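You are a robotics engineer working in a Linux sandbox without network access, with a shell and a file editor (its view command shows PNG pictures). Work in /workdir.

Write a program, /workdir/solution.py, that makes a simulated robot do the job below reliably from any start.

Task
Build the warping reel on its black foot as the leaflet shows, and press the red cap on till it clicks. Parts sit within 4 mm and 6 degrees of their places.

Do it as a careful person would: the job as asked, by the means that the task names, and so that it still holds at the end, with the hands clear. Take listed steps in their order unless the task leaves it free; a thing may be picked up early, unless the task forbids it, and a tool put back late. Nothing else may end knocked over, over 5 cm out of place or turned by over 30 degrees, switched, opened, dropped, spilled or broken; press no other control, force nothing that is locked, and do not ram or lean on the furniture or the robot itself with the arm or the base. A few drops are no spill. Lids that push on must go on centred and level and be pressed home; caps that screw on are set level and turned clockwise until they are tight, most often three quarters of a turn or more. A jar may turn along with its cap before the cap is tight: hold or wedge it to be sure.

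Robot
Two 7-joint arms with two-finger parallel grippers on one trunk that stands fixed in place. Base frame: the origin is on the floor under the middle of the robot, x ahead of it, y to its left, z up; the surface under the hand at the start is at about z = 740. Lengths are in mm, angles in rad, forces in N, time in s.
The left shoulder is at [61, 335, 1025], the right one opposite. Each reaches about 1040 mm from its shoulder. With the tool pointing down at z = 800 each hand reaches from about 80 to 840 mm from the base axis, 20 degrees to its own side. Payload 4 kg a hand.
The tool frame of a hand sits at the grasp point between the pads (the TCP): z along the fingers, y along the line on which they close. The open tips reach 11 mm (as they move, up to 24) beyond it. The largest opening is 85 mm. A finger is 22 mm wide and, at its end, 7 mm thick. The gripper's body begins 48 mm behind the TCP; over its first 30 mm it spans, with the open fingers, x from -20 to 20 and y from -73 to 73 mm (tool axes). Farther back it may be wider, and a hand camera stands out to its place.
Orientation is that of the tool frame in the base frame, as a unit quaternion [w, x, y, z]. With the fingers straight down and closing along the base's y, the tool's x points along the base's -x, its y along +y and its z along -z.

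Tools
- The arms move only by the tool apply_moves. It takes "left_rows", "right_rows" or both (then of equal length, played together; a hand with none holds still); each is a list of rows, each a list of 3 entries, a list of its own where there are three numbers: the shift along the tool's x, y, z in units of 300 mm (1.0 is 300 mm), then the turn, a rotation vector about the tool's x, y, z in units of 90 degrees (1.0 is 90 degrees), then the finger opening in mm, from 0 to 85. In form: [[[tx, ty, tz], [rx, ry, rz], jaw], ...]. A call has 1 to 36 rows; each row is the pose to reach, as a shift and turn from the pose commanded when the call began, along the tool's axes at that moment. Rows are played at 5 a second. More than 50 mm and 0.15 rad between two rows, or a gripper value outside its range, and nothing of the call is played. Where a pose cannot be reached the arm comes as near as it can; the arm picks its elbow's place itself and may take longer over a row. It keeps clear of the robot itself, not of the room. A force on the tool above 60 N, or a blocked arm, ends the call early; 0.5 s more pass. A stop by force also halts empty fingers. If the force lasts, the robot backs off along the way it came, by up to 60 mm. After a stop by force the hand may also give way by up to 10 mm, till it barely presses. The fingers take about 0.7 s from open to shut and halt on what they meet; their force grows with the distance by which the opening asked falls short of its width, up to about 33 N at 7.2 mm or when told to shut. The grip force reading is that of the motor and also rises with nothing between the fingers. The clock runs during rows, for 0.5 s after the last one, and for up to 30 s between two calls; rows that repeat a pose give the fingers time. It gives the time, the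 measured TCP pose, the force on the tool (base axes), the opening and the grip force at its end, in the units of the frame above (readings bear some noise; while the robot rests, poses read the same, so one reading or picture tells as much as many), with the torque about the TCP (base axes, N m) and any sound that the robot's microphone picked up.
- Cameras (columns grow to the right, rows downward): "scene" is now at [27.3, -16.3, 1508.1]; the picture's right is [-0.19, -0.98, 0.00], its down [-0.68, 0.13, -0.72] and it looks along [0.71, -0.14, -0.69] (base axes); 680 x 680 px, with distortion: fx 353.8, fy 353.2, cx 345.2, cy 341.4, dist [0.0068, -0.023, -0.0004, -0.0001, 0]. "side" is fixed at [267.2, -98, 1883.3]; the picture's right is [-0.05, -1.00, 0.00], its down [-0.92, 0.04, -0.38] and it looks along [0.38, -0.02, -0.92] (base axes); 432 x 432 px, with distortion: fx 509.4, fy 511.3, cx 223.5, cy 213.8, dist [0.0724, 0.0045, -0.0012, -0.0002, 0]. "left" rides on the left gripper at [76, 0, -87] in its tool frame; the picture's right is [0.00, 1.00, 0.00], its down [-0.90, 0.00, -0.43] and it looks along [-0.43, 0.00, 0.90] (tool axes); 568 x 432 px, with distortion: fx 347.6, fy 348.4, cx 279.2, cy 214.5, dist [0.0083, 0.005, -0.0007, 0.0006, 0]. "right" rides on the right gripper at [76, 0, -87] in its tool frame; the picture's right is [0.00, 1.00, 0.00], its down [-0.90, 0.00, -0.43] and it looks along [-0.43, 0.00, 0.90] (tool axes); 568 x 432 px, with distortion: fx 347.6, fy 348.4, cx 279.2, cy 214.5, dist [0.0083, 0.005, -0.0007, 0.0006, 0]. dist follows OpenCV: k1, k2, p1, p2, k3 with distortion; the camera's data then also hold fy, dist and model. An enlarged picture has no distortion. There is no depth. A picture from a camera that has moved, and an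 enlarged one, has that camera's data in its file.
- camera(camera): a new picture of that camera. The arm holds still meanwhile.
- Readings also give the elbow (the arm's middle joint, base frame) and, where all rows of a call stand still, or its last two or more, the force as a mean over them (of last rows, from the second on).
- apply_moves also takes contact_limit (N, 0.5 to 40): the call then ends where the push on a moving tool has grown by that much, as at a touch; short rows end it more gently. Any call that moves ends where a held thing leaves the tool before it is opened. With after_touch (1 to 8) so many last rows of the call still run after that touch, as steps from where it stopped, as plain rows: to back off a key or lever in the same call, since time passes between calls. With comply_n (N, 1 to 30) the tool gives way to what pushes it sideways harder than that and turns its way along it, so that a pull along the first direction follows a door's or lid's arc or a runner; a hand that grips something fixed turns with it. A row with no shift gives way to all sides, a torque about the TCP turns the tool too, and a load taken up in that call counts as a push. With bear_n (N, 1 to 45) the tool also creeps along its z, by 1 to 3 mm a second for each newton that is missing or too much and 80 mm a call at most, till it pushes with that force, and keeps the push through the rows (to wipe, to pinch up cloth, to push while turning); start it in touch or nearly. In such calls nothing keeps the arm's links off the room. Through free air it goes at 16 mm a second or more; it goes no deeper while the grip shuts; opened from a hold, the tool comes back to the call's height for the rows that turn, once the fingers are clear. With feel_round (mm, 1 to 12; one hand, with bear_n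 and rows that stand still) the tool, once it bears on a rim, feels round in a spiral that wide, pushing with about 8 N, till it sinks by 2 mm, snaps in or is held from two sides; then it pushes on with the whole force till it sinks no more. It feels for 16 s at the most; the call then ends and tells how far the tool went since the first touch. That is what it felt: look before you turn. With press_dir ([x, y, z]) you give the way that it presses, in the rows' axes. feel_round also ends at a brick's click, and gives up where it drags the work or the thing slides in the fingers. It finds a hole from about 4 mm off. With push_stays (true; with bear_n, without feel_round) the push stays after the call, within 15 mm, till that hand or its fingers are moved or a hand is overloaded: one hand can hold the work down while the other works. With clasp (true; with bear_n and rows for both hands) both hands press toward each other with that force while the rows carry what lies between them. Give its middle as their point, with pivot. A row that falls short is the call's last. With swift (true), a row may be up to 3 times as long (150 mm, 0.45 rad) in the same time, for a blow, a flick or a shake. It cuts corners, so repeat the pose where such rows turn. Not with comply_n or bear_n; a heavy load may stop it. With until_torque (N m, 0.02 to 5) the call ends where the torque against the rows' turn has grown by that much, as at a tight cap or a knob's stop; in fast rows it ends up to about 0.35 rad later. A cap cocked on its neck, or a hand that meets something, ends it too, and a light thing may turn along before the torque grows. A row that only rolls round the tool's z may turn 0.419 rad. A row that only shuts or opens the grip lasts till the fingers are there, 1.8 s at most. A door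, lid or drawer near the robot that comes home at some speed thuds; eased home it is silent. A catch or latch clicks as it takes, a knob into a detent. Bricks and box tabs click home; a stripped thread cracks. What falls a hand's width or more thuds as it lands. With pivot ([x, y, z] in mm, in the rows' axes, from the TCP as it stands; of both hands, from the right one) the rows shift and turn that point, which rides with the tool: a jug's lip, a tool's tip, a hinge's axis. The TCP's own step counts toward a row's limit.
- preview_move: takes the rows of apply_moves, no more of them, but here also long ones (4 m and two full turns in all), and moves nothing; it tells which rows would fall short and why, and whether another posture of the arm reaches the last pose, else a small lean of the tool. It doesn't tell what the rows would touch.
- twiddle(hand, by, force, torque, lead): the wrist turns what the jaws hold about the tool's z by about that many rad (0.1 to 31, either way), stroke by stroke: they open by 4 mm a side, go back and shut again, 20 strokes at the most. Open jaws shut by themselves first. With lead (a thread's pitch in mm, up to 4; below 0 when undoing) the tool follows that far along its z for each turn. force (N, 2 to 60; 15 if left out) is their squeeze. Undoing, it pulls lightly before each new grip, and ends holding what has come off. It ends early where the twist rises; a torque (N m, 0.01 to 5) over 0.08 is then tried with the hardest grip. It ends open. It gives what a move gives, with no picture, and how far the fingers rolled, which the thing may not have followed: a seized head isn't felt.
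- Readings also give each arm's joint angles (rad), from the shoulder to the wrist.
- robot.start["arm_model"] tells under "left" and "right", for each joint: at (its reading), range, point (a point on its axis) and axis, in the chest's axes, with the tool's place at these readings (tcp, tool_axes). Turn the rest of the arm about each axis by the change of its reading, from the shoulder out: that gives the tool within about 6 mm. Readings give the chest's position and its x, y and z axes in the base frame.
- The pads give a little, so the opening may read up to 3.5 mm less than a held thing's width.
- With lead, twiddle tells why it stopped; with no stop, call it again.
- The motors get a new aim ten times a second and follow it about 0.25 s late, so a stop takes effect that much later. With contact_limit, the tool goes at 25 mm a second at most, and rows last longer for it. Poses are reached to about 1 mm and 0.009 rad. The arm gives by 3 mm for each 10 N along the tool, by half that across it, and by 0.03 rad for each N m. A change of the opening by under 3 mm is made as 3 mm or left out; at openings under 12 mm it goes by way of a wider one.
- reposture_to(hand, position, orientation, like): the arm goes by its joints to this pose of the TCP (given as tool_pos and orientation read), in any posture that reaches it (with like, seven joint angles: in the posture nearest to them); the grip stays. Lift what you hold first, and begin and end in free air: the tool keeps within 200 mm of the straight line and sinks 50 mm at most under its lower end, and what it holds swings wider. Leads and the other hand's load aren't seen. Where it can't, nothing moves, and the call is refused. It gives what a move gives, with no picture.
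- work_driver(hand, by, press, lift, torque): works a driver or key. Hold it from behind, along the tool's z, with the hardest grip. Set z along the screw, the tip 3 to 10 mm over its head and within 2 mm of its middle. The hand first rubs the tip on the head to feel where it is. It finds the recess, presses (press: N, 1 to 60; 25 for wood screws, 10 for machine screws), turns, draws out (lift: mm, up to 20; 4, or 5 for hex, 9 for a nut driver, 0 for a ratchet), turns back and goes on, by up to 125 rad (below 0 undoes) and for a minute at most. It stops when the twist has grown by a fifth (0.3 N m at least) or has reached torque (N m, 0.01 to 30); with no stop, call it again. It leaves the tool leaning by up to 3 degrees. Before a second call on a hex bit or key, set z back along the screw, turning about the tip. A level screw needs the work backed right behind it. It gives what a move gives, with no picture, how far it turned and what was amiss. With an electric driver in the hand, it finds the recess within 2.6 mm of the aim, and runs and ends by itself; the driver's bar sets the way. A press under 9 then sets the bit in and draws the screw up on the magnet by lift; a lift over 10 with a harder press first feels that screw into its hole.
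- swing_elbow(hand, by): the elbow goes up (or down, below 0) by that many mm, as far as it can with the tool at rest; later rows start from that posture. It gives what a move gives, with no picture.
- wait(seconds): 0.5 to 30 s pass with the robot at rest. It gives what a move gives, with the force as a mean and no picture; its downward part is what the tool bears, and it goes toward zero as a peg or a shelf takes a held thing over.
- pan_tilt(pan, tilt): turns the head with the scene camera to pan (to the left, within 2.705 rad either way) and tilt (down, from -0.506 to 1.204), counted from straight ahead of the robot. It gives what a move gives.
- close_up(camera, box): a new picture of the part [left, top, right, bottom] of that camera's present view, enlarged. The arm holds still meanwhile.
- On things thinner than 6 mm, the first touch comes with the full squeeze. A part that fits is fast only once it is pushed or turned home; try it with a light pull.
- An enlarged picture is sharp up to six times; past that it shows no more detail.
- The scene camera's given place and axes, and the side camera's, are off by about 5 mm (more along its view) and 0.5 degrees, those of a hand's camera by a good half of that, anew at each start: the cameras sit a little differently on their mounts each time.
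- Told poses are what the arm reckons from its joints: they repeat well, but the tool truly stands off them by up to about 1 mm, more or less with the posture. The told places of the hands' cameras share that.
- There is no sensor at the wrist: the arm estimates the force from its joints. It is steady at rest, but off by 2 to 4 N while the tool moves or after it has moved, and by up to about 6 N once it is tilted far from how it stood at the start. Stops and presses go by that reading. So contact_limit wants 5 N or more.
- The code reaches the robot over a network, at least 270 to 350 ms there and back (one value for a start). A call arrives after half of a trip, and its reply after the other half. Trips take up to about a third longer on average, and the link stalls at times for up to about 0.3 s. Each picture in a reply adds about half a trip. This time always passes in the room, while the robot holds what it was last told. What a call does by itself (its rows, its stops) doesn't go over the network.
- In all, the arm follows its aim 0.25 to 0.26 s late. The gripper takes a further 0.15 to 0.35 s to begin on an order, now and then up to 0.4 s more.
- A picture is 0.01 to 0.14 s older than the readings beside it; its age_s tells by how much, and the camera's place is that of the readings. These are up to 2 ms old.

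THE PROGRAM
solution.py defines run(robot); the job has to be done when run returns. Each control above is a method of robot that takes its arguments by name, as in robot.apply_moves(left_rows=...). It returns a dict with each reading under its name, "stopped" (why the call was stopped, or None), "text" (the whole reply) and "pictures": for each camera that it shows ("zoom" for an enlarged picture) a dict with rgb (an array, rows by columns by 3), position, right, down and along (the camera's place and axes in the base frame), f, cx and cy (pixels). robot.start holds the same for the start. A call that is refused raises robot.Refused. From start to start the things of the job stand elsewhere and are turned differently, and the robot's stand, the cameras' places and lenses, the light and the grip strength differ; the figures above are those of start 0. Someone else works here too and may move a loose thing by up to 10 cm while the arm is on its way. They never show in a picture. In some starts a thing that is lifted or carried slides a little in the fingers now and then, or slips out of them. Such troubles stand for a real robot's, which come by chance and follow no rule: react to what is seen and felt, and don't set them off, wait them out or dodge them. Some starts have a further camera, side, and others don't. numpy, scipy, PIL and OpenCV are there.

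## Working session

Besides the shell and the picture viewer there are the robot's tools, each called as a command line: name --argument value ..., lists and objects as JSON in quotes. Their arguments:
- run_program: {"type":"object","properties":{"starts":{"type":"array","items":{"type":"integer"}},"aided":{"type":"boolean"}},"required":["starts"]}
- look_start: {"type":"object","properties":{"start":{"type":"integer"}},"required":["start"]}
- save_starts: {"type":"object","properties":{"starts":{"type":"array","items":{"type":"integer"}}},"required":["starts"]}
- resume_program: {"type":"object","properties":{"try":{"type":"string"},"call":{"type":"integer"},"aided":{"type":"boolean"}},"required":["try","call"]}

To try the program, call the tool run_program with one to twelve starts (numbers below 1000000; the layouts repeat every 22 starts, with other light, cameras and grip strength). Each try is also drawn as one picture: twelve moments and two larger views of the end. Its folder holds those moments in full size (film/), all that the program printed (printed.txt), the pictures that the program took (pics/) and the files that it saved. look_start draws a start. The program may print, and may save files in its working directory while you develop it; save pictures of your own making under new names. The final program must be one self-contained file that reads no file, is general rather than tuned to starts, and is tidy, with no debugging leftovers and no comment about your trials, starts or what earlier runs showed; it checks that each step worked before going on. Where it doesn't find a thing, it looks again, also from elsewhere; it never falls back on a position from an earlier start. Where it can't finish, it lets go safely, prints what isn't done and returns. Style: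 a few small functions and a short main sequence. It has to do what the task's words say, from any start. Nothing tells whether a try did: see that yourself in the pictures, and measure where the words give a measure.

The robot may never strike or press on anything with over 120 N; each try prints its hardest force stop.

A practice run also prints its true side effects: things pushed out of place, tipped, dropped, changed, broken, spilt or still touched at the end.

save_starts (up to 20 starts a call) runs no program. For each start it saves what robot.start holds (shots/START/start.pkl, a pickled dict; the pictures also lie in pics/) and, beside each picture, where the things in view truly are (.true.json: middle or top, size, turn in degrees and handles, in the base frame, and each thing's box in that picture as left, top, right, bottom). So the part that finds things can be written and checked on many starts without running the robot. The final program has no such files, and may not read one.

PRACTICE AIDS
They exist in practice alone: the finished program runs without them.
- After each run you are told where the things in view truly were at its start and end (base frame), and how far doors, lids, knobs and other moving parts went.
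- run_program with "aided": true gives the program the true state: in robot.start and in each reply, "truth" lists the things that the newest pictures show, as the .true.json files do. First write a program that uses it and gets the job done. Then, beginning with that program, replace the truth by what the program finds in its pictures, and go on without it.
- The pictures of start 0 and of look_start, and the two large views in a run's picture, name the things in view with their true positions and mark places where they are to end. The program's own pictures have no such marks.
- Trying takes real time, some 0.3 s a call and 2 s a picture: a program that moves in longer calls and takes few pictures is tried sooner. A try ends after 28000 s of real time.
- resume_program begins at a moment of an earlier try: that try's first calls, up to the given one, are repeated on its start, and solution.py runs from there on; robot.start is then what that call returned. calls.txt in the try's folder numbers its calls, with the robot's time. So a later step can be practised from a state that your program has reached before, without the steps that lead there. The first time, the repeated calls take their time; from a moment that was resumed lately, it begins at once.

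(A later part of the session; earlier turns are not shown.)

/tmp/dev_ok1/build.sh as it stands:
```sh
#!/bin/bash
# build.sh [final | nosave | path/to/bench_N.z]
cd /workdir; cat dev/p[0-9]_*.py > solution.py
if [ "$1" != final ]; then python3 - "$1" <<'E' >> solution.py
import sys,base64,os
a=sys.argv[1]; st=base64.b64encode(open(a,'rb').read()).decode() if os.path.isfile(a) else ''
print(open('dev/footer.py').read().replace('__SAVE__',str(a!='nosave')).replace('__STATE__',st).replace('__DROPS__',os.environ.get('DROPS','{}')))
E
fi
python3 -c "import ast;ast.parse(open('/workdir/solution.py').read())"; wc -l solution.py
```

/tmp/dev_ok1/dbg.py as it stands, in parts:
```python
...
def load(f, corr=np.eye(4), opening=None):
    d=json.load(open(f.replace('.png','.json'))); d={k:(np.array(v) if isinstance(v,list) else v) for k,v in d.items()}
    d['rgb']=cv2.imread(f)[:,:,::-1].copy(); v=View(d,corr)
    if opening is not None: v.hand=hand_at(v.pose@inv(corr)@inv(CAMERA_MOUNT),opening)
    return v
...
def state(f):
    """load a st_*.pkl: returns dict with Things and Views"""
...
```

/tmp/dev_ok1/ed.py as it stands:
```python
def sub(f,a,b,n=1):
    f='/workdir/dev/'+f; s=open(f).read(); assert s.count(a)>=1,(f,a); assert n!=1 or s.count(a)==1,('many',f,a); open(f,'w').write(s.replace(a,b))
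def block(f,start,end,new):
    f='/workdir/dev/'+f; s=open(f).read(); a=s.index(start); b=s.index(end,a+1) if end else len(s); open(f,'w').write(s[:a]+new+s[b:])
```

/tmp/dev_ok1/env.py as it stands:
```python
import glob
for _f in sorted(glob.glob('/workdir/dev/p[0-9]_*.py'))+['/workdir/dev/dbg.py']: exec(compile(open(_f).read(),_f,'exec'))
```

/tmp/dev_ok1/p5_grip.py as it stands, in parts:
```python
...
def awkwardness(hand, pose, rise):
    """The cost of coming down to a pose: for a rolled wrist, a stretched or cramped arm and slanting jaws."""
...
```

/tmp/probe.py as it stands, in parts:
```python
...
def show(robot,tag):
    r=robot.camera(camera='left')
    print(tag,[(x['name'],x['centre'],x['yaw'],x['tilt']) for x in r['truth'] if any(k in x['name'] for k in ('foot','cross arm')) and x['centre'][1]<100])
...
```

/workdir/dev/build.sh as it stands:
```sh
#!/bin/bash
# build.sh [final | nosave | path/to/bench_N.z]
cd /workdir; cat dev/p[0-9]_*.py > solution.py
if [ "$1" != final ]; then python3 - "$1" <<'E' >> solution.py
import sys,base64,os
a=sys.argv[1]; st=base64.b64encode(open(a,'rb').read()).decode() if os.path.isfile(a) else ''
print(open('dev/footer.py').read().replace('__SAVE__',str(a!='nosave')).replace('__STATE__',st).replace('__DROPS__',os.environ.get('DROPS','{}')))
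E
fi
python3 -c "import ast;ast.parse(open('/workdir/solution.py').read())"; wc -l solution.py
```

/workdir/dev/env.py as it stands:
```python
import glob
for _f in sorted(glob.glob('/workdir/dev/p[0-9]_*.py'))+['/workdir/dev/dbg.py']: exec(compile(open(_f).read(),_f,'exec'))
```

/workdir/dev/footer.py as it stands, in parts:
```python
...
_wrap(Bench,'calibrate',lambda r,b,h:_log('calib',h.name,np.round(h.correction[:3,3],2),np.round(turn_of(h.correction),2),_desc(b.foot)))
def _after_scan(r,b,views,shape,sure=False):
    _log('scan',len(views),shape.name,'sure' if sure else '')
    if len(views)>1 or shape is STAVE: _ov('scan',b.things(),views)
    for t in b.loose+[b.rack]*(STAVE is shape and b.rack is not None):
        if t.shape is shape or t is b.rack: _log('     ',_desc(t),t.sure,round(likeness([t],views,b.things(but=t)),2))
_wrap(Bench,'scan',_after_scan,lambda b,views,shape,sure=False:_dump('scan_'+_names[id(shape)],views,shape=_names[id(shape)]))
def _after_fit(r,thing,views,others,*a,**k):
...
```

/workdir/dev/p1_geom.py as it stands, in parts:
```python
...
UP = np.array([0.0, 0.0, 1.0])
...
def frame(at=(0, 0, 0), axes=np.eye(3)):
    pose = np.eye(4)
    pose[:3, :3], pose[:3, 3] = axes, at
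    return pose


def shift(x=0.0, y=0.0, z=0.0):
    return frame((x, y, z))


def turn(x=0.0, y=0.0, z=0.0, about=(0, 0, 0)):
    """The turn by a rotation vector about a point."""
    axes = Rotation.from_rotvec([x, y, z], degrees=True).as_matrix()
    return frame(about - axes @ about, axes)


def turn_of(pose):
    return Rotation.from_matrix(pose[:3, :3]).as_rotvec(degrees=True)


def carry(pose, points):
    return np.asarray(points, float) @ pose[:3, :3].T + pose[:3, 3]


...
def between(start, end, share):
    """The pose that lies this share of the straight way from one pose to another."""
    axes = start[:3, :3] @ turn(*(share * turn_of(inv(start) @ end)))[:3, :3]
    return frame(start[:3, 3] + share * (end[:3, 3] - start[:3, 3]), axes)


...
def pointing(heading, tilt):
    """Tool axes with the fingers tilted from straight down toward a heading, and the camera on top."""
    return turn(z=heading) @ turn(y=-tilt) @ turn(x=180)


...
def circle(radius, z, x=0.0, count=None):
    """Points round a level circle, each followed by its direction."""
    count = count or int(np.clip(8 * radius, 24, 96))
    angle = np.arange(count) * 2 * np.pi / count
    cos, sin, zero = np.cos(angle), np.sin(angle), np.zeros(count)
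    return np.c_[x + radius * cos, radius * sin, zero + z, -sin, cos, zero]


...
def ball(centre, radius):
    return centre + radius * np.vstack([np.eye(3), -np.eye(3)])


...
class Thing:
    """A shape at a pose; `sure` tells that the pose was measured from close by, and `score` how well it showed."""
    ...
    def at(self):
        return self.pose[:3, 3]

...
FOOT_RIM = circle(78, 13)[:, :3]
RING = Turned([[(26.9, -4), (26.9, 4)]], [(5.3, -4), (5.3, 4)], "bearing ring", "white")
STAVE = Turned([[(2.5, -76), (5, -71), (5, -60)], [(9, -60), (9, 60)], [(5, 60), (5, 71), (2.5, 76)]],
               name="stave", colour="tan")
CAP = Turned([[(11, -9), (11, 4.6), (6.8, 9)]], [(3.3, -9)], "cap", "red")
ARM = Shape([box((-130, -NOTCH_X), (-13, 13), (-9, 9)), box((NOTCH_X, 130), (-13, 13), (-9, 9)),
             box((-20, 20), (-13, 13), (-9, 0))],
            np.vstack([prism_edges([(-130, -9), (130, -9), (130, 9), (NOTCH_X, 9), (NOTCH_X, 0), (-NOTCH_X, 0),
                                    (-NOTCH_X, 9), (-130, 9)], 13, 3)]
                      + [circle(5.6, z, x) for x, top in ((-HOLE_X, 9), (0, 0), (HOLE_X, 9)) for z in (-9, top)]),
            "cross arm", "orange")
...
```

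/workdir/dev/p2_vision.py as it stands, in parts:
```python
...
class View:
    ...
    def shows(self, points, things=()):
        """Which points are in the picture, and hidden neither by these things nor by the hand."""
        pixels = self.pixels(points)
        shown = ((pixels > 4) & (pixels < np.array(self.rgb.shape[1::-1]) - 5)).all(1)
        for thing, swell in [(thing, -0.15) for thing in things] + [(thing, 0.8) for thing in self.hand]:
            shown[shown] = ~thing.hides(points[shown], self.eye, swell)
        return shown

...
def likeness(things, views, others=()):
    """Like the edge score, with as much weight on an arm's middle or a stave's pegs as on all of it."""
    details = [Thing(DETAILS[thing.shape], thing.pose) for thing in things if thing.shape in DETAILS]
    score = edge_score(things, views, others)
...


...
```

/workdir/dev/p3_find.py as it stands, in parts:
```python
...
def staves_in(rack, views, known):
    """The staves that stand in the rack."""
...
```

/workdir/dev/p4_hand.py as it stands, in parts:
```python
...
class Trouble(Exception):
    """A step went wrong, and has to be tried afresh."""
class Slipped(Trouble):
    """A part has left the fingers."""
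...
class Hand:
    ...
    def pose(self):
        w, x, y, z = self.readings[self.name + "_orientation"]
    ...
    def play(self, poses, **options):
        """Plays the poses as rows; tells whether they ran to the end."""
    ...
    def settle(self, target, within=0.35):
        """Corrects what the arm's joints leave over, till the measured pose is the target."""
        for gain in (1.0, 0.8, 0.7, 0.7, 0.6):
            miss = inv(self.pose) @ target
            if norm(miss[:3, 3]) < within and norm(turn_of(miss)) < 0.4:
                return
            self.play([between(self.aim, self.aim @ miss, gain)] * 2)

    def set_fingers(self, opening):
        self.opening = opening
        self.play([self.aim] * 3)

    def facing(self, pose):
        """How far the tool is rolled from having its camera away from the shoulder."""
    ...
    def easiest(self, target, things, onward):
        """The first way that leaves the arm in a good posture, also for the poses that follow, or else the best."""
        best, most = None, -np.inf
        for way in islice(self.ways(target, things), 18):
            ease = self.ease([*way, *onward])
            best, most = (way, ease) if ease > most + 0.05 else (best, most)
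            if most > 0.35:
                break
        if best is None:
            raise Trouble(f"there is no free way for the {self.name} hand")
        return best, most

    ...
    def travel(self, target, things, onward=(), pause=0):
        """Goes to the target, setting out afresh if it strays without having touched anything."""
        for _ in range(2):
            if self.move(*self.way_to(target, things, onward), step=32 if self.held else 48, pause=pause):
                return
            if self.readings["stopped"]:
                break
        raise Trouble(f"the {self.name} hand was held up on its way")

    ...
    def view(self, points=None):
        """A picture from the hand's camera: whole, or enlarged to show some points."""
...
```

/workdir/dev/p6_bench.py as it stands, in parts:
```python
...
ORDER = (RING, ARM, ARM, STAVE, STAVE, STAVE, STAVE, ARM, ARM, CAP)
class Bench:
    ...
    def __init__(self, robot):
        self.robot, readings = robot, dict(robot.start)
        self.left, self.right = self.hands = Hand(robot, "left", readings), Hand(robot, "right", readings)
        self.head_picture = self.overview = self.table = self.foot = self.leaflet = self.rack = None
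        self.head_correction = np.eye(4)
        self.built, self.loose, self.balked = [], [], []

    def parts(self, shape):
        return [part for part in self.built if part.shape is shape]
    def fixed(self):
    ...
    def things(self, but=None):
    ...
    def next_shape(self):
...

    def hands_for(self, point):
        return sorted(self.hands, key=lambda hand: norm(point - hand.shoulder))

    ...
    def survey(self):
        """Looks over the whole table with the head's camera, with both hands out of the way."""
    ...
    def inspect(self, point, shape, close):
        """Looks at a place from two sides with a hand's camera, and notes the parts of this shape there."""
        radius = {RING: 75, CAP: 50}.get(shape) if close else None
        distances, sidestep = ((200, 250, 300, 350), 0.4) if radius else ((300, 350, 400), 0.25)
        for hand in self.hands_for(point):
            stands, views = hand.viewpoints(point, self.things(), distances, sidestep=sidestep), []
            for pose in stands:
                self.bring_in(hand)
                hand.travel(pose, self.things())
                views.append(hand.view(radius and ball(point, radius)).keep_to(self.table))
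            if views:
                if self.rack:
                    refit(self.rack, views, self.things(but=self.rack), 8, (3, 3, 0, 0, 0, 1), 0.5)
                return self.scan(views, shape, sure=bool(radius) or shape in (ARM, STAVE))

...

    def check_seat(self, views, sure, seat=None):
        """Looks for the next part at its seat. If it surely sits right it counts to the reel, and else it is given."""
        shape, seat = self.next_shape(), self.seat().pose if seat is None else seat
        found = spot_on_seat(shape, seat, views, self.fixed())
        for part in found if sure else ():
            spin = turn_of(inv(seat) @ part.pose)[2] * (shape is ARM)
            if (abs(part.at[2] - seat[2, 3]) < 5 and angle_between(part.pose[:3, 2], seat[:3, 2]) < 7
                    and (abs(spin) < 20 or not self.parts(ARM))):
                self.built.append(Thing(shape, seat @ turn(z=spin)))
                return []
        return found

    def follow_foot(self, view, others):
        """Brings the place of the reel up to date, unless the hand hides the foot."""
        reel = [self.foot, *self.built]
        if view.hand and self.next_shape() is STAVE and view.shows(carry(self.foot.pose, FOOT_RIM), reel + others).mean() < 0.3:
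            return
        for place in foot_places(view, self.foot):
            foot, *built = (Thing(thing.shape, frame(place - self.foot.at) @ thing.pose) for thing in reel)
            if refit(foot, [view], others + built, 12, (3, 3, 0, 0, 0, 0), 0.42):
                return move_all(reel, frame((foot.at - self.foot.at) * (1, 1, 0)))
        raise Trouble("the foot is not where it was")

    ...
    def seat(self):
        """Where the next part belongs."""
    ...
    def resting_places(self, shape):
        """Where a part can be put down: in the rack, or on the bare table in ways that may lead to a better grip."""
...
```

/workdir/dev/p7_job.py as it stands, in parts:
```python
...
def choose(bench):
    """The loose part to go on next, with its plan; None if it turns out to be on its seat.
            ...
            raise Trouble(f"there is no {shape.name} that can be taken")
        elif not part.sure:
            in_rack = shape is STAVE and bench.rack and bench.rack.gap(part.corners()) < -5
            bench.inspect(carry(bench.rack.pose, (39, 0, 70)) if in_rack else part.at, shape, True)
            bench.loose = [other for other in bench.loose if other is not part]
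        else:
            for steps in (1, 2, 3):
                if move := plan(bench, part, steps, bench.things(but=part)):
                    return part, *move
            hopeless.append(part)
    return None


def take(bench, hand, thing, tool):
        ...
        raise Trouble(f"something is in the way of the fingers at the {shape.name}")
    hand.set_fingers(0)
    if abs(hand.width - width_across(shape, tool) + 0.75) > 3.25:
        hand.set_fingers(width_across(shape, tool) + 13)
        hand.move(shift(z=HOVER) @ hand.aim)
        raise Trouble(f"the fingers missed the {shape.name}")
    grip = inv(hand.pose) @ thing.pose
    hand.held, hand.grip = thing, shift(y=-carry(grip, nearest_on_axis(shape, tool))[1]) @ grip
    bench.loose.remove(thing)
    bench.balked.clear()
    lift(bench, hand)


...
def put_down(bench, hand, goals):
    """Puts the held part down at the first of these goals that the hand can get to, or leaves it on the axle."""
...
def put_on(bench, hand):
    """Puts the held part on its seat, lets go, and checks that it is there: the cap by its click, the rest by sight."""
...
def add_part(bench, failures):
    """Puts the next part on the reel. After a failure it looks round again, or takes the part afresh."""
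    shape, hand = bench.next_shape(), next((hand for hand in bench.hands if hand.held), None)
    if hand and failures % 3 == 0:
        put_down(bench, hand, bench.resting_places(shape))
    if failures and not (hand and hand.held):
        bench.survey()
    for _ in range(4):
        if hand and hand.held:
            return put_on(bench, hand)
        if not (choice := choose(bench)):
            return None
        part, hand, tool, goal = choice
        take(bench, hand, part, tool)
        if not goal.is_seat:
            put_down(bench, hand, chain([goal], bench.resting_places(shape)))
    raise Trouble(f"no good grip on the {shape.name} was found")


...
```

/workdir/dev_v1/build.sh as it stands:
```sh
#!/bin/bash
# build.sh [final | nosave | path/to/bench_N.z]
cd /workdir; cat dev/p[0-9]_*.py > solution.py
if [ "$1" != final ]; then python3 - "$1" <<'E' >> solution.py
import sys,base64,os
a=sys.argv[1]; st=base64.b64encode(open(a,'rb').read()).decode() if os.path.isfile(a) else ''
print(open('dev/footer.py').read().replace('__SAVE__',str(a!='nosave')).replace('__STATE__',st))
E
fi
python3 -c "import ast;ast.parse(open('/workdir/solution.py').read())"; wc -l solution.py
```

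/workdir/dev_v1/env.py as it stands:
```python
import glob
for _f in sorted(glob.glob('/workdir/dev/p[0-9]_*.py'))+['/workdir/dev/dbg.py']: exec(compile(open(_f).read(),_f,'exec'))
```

```bash
cd /workdir/dev; cp -r /workdir/dev /tmp/dev_backup_023; python3 - <<'E'
from ed import *
sub('p4_hand.py','''            if norm(miss[:3, 3]) < within and norm(turn_of(miss)) < 0.4:
                return
            self.play([between(self.aim, self.aim @ miss, gain)] * 2)
''','''            if norm(miss[:3, 3]) < within and norm(turn_of(miss)) < 0.4:
                break
            self.play([between(self.aim, self.aim @ miss, gain)] * 2)
        self.take_bearings()

    def take_bearings(self):
        """Reckons from the measured place again, so that small errors of the rows don't add up."""
        self.aim = frame(self.pose[:3, 3], self.aim[:3, :3])
''')
sub('p4_hand.py','''step=32 if self.held else 48, pause=pause):
                return
''','''step=32 if self.held else 48, pause=pause):
                return self.take_bearings()
''')
sub('p6_bench.py','''        self.built, self.loose, self.balked = [], [], []
''','''        self.built, self.loose, self.balked = [], [], []
        self.begun = 0
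''')
sub('p6_bench.py','''    def hands_for(self, point):''','''    def in_doubt(self):
        """Whether the next part has been taken already, so that it may have got onto its seat."""
        return self.begun > len(self.built)

    def hands_for(self, point):''')
block('p6_bench.py','                return self.scan(views, shape, sure=bool','    def check_seat','''                return self.scan(views, shape, point if radius or shape in (ARM, STAVE) else None)

    def scan(self, views, shape, focus=None):
        """Replaces what is known of the loose parts of this shape by what the views show.

        Close views that are aimed at a focus make sure of the parts that are there, or that they show whole.
        """
        def aimed_at(pose):
            return focus is not None and norm((pose[:3, 3] - focus)[:2]) < 60

        def whole(part):
            return all(view.shows(carry(part.pose, shape.skin)).mean() > 0.7 for view in views)

        seated = []
        if self.in_doubt() and shape is self.next_shape() and shape is not CAP:
            seated = self.check_seat(views, aimed_at(self.seat().pose))
        known = [thing for thing in self.things() if thing in self.fixed() or thing.shape is not shape]
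        earlier = [old for old in self.loose if old.shape is shape]
        in_sight = [old for old in earlier if all(view.shows(ball(old.at, 12), known).any() for view in views)]
        wanted = ORDER.count(shape) - len(self.parts(shape))
        found = seated + (staves_in(self.rack, views, known + seated) if shape is STAVE and self.rack else [])
        if len(found) < wanted:
            spot = {ARM: spot_arms, RING: spot_ring, CAP: spot_cap, STAVE: spot_lying_staves}[shape]
            found += spot(views, known + found, in_sight)
        for part in found:
            part.sure = aimed_at(part.pose) or (focus is not None and whole(part) and part not in seated)
            part.score = likeness([part], views, known)
        found += [old for old in earlier if not (old in in_sight and whole(old))
                  and all(norm(new.at - old.at) > 22 for new in found + self.parts(shape))]
        found.sort(key=lambda part: -part.score)
        self.loose = [thing for thing in self.loose if thing.shape is not shape] + found[:wanted]

    def take_stock(self):
        """Looks afresh at everything, and from close by at a seat that a part may have got onto."""
        count = len(self.built)
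        self.survey()
        if self.in_doubt():
            self.inspect(self.seat().pose[:3, 3], self.next_shape(), True)
        if len(self.built) > count:
            self.survey()

''')
sub('p7_job.py','''    bench.loose.remove(thing)
    bench.balked.clear()
''','''    bench.loose.remove(thing)
    bench.balked.clear()
    bench.begun = len(bench.built) + 1
''')
sub('p7_job.py','''    shape, hand = bench.next_shape(), next((hand for hand in bench.hands if hand.held), None)
    if hand and failures % 3 == 0:
        put_down(bench, hand, bench.resting_places(shape))
    if failures and not (hand and hand.held):
        bench.survey()
    for _ in range(4):
        if hand and hand.held:
            return put_on(bench, hand)
        if not (choice := choose(bench)):
            return None
''','''    shape, count = bench.next_shape(), len(bench.built)
    hand = next((hand for hand in bench.hands if hand.held), None)
    if hand and failures % 3 == 0:
        put_down(bench, hand, bench.resting_places(shape))
    if failures and not (hand and hand.held):
        bench.take_stock()
    for _ in range(4):
        if hand and hand.held:
            return put_on(bench, hand)
        if len(bench.built) > count or not (choice := choose(bench)):
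            return None
''')
E
sed -i "s/def _after_scan(r,b,views,shape,sure=False):/def _after_scan(r,b,views,shape,sure=None):/; s/'sure' if sure else ''/'' if sure is None else 'sure'/; s/lambda b,views,shape,sure=False:_dump/lambda b,views,shape,sure=None:_dump/" footer.py; cat mock.py | head -70; cat mockall.sh
```

```text
# kinematic dry run of the planner on saved layouts (no pictures, perception replaced by the truth)
exec(open('/workdir/dev/env.py').read())
import time,sys
class Fake:
    class Refused(Exception): pass
    def __init__(s,start): s.start=start; s.r={k:v for k,v in start.items() if k!='pictures'}; s.t=0; s.rows=0; s.bench=None
    def setpose(s,n,p):
        x,y,z,w=Rotation.from_matrix(p[:3,:3]).as_quat(); s.r[n+'_tool_pos']=list(p[:3,3]); s.r[n+'_orientation']=[w,x,y,z]
    def apply_moves(s,**k):
        for h in s.bench.hands:
            rows=k.get(h.name+'_rows')
            if rows:
                assert len(rows)<=36
                P=[h.aim]+[h.aim@frame(np.array(r[0])*300,turn(*np.array(r[1])*90)[:3,:3]) for r in rows]
                for a,b in zip(P,P[1:]):
                    w=inv(a)@b; assert norm(w[:3,3])<=50 and norm(turn_of(w))<=8.59,(norm(w[:3,3]),norm(turn_of(w)))
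                s.follow(h,P); s.setpose(h.name,P[-1]); s.t+=len(rows)/5+0.85
                j=rows[-1][2]; s.r[h.name+'_gripper_width']=j if j>0 else s.w
        s.r['text']='snap' if 'bear_n' in k else ''; s.r['stopped']=None
        return dict(s.r)
    def follow(s,h,P,q=None):
        q=np.array(h.joints if q is None else q); L=h.linkage
        for a,b in zip(P,P[1:]):
            for pose in [between(a,b,k/3) for k in (1,2,3,3)]:
                tool,points,J=L.place(q); miss=np.r_[(pose-tool)[:3,3]/300,np.radians(turn_of(pose@inv(tool)))]
                q+=J@np.linalg.solve(J.T@J+0.001*np.eye(6),miss)
            s.least=min(s.least,L.leeway(q,[b],0)[0])
        s.r[h.name+'_joint angles']=q.round(3).tolist()
    least=9
    def reposture_to(s,hand,like,**k):
        h=getattr(s.bench,hand); s.t+=3; s.follow(h,[h.rest]*4,like); s.setpose(hand,h.rest); VERB and print('     reposture'); return dict(s.r)
    def swing_elbow(s,**k): return dict(s.r)
def layout(n):
    T={}
    for f in sorted(glob.glob(f'/workdir/shots/{n}/pics/*.true.json')):
        for t in json.load(open(f))['things']: T[t['name']+str(np.round(t['centre']))]=t
    return list(T.values())
def make(n):
    st=pickle.load(open(f'/workdir/shots/{n}/start.pkl','rb')); r=Fake(st); b=Bench(r); r.bench=b; L=layout(n)
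    if not L: return None
    v=View(st['pictures']['scene']); b.overview=v; b.table=table_outline(v); foot=find_foot(v); b.leaflet=find_leaflet(v.keep_to(b.table),foot)
    for t in L:
        c=t['centre']; nm=t['name']
        if nm=='reel foot': b.foot=Thing(FOOT,shift(*c[:2],740))
        if nm=='stave rack': b.rack=Thing(RACK,shift(*c[:2],740)@turn(z=t['yaw']+90))
        sh={'cross arm':ARM,'reel stave':STAVE,'white bearing ring':RING,'red end cap':CAP}.get(nm)
        if sh: b.loose.append(Thing(sh,frame(c)@turn(z=t['yaw'])@turn(x=t['tilt'])))
    if b.foot is None: b.foot=foot
    sv=[t for t in L if t['name']=='reel stave']
    if b.rack is None and len(sv)==4: b.rack=Thing(RACK,shift(*np.mean([t['centre'] for t in sv],0)[:2],740)@turn(z=wrapped(sv[0]['yaw']+90,90))@shift(-39))
    move_all([b.leaflet],frame(b.foot.at-foot.at))
    for h in b.hands: r.setpose(h.name,h.rest); r.reposture_to(h.name,[-0.6,0.1,0,1.9,0,0.9,0.1]); h.readings.update(r.r); h.aim=h.rest
    board=[t for t in b.loose if t.shape is ARM]; c=np.mean([t.at for t in board],0)
    b.board=Thing(Shape([box((-120,120),(-110,110),(0,6))]),shift(*c[:2],740))
    return r,b
Hand.view=lambda s,p=None:type('V',(),{'keep_to':lambda s,t:s})()
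refit=lambda *a:True
measure_held=lambda *a:None
Bench.follow_foot=Bench.follow_arms=lambda *a:None
Bench.survey=lambda b:[h.park(b.things()) for h in b.hands]
Bench.is_bare=lambda b,t:t.clearance(b.things()+[b.board])>=30
def _scan(b,views,shape,sure=False):
    new=[Thing(t.shape,t.pose) for t in b.loose if t.shape is shape]
    for t in new: t.sure=True
    b.loose=[t for t in b.loose if t.shape is not shape]+new
Bench.scan=_scan
Bench.check_seat=lambda b,v,sure,seat:b.built.append(Thing(b.next_shape(),seat)) or []
_take=take
def _tool(p): return f"{np.round(p[:3,3]).tolist()} head {wrapped(bearing(p[:3,1])+90):.0f} tilt {tilt_of(p):.0f}"
def take(b,h,t,tool):
cd /workdir; export OMP_NUM_THREADS=1 OPENBLAS_NUM_THREADS=1; (python3 dev/mock.py 0 1 2 3 4 5 7 8 -v > /tmp/mock1.txt 2>&1 &  python3 dev/mock.py 9 11 12 13 14 16 17 19 -v > /tmp/mock2.txt 2>&1; wait); cat /tmp/mock[12].txt | grep -v "take \|put " | awk '/reposture/ {printf "R "; next} /least/ && !/calib/ {printf "%s ", $NF; next} /calib/ {printf "%s | ", $3; next} /^start/ {printf "%s: ", $2; next} {print}'
```

```bash
cd /workdir; cat > /tmp/t1.py <<'E'
exec(open('/workdir/dev/env.py').read())
import re
for d in sorted(glob.glob('runs/02[0-3]*')):
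    fs=[f for f in sorted(glob.glob(d+'/st_*_scan_ARM.pkl')) if len(pickle.load(open(f,'rb'))['views'])==2][:1]
    for f in fs:
        s=state(f); arms=[t for t in s['loose'] if t.shape is ARM]
        print(f,[[round(float(v.shows(carry(a.pose,ARM.skin)).mean()),2) for v in s['views']] for a in arms])
E
python3 /tmp/t1.py
```

```text
runs/020_start5/st_097_scan_ARM.pkl [[1.0, 0.91], [0.92, 0.32], [0.83, 1.0], [0.99, 0.76]]
runs/022_start6/st_065_scan_ARM.pkl [[1.0, 0.96], [0.93, 0.35], [0.83, 1.0], [1.0, 0.75]]
runs/022_start7/st_069_scan_ARM.pkl [[1.0, 0.87], [0.89, 0.06], [1.0, 0.97], [1.0, 0.94]]
runs/023_start10/st_070_scan_ARM.pkl [[1.0, 0.97], [0.99, 0.35], [0.84, 1.0], [1.0, 0.76]]
runs/023_start11/st_063_scan_ARM.pkl [[0.91, 0.88], [0.89, 1.0], [0.92, 0.03], [0.94, 0.9]]
runs/023_start12/st_070_scan_ARM.pkl [[1.0, 0.85], [0.91, 0.38], [1.0, 0.83], [0.88, 1.0]]
runs/023_start13/st_064_scan_ARM.pkl [[1.0, 0.94], [0.92, 0.38], [0.99, 0.75], [0.82, 1.0]]
runs/023_start8/st_075_scan_ARM.pkl [[1.0, 0.85], [1.0, 0.33], [1.0, 0.89], [0.93, 1.0]]
runs/023_start9/st_065_scan_ARM.pkl [[0.74, 0.74], [0.78, 0.04], [0.76, 0.76], [1.0, 0.99]]
```

```bash
cd /workdir; dev/build.sh final; awk 'length>120 {print FILENAME": "FNR": "length": "$0}' dev/p[0-9]*.py; python3 -m pyflakes solution.py 2>&1 | head; python3 - <<'E'
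import ast,re
src=open('/workdir/solution.py').read(); t=ast.parse(src)
names=[n.name for n in ast.walk(t) if isinstance(n,(ast.FunctionDef,ast.ClassDef))]+[x.id for n in t.body if isinstance(n,ast.Assign) for tt in n.targets for x in ast.walk(tt) if isinstance(x,ast.Name)]
print([n for n in set(names) if len(re.findall(r'\b'+n+r'\b',src))<2])
print(sorted([(n.end_lineno-n.lineno+1,n.name) for n in ast.walk(t) if isinstance(n,ast.FunctionDef)])[-14:])
E
grep -n "Slipped\|no_such" solution.py; bash dev/mockall.sh
```

```text
1815 solution.py
dev/p3_find.py: 228: 124:         guesses += [Thing(shape, turn(*3 * lean, about=seat[:3, 3] - 69 * UP) @ seat) for lean in circle(1, 0, 0, 6)[:, :3]]
dev/p6_bench.py: 196: 128:         if view.hand and self.next_shape() is STAVE and view.shows(carry(self.foot.pose, FOOT_RIM), reel + others).mean() < 0.3:
dev/p6_bench.py: 233: 121:             return (30 - room) / 3 + sum(min(awkwardness(self.left, pose @ shift(-53, 0, 18) @ pointing(0, 42), 176), 50)
dev/p6_bench.py: 244: 122:         spots = sorted(product((470, 530), range(-400, 401, 100)), key=lambda spot: abs(abs(spot[1]) - 240) + spot[0] / 2)
python3.13: No module named pyflakes
[]
[(17, 'put_on'), (17, 'round_places'), (18, 'add_part'), (18, 'put_down'), (19, 'spot_lying_staves'), (20, 'fit_lying'), (22, 'play'), (23, 'best_bars'), (27, 'calibrate'), (27, 'ways'), (29, 'choose'), (29, 'fit'), (29, 'scan'), (31, 'take')]
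809:class Slipped(Trouble):
907:            raise Slipped(f"the {part.shape.name} slipped out of the fingers")
R R 0: R 0.7 | 0.92 R 0.58 0.65 1.16 1.41 1.28 1.28 0.97 1.0 R 1.1 R    built 10 yaw -80 robot s 463 cpu 13
R R 1: 0.62 | 0.37 R 0.7 R 0.53 R 1.29 1.55 1.32 1.43 0.8 0.89 1.23 R    built 10 yaw -65 robot s 469 cpu 20
R R 2: R 0.68 | 0.89 R 0.57 0.64 1.19 0.99 1.38 1.39 1.05 1.02 R 1.02 R    built 10 yaw 95 robot s 460 cpu 18
R R 3: 0.6 | 1.07 0.47 0.54 1.26 1.27 1.08 1.16 0.8 0.83 R 0.97 R    built 10 yaw -75 robot s 454 cpu 14
R R 4: 0.57 | 1.1 R 0.65 0.72 R 1.35 1.26 1.14 1.22 R 0.94 0.96 R 0.97 R    built 10 yaw -70 robot s 464 cpu 14
R R 5: 0.68 | 0.44 R 0.57 0.65 1.08 1.44 1.29 1.37 0.6 0.81 R 1.19 R    built 10 yaw -65 robot s 460 cpu 18
R R 7: R 0.48 | 0.49 R 0.56 0.63 R 1.21 1.43 1.23 1.31 R 1.09 0.6 R 0.49 R    built 10 yaw 105 robot s 467 cpu 22
R R 8: 0.57 | 1.05 0.91 1.0 R 1.08 1.38 1.07 1.16 1.31 1.05 R 0.86 R    built 10 yaw -45 robot s 453 cpu 14
R R 9: 0.61 | 0.77 0.78 0.91 R 1.11 1.37 1.16 1.24 R 1.25 0.35 R 0.34 R    built 10 yaw -55 robot s 459 cpu 14
R R 11: 0.53 | 1.07 R 0.63 0.7 R 1.23 1.29 1.13 1.2 R 1.05 0.72 R 0.71 R    built 10 yaw -70 robot s 467 cpu 13
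R R 12: R 0.59 | 0.59 R 0.58 R 0.52 R 1.49 1.5 1.28 1.56 R 0.52 0.7 R 0.67 R    built 10 yaw -80 robot s 492 cpu 29
R R 13: 0.59 | 0.41 R 0.51 0.58 1.09 1.44 1.3 1.37 0.31 0.41 0.74 R    built 10 yaw -75 robot s 456 cpu 20
R R 14: R 0.68 | 0.58 0.57 0.65 1.2 0.98 1.24 1.31 1.01 1.04 R 1.05 R    built 10 yaw -80 robot s 471 cpu 22
R R 16: R 0.48 | 0.73 R 0.6 0.55 1.07 1.55 1.55 1.24 R 0.34 0.47 R 0.41 R    built 10 yaw -75 robot s 484 cpu 19
R R 17: 0.67 | 0.62 R 0.93 0.31 1.06 1.53 1.24 1.32 1.0 1.04 R 1.14 R    built 10 yaw -60 robot s 452 cpu 22
R R 19: 0.65 | 0.44 R 0.54 1.01 R 1.06 1.41 1.19 1.27 1.11 0.75 R 0.75 R    built 10 yaw 125 robot s 456 cpu 16
```

```bash
cd /workdir/dev; python3 - <<'E'
from ed import *
sub('p4_hand.py','''class Slipped(Trouble):
    """A part has left the fingers."""


''','')
sub('p4_hand.py','raise Slipped(','raise Trouble(')
sub('footer.py','raise Slipped(','raise Trouble(')
sub('p3_find.py','''        guesses += [Thing(shape, turn(*3 * lean, about=seat[:3, 3] - 69 * UP) @ seat) for lean in circle(1, 0, 0, 6)[:, :3]]
''','''        leans = circle(3, 0, count=6)[:, :3]
        guesses += [Thing(shape, turn(*lean, about=seat[:3, 3] - 69 * UP) @ seat) for lean in leans]
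''')
sub('p6_bench.py','''        reel = [self.foot, *self.built]
        if view.hand and self.next_shape() is STAVE and view.shows(carry(self.foot.pose, FOOT_RIM), reel + others).mean() < 0.3:
            return
''','''        reel = [self.foot, *self.built]
        hidden = view.shows(carry(self.foot.pose, FOOT_RIM), reel + others).mean() < 0.3
        if hidden and view.hand and self.next_shape() is STAVE:
            return None
''')
sub('p6_bench.py','''            return (30 - room) / 3 + sum(min(awkwardness(self.left, pose @ shift(-53, 0, 18) @ pointing(0, 42), 176), 50)
                                         for pose in poses)
''','''            tools = [pose @ shift(-53, 0, 18) @ pointing(0, 42) for pose in poses]
            return (30 - room) / 3 + sum(min(awkwardness(self.left, tool, 176), 50) for tool in tools)

''')
sub('p6_bench.py','''        spots = sorted(product((470, 530), range(-400, 401, 100)), key=lambda spot: abs(abs(spot[1]) - 240) + spot[0] / 2)
''','''        spots = sorted(product((470, 530), range(-400, 401, 100)), key=lambda at: abs(abs(at[1]) - 240) + at[0] / 2)
''')
sub('p7_job.py','''                    return part, *move
            hopeless.append(part)
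''','''                    return part, *move
            if norm((part.at - seat.pose[:3, 3])[:2]) < 8:
                raise Trouble(f"a {shape.name} is stuck over its seat")
            hopeless.append(part)
''')
E
cd /workdir; dev/build.sh; awk 'length>120 {print FILENAME": "FNR": "length": "$0}' dev/p[0-9]*.py; python3 dev/mock.py 14 | tail -3
```

```text
1963 solution.py
start 14 foot [ 692. -118.] [4, 4, 1, 1] True
     calib least 0.68 52
   built 10 yaw -80 robot s 471 cpu 22
```

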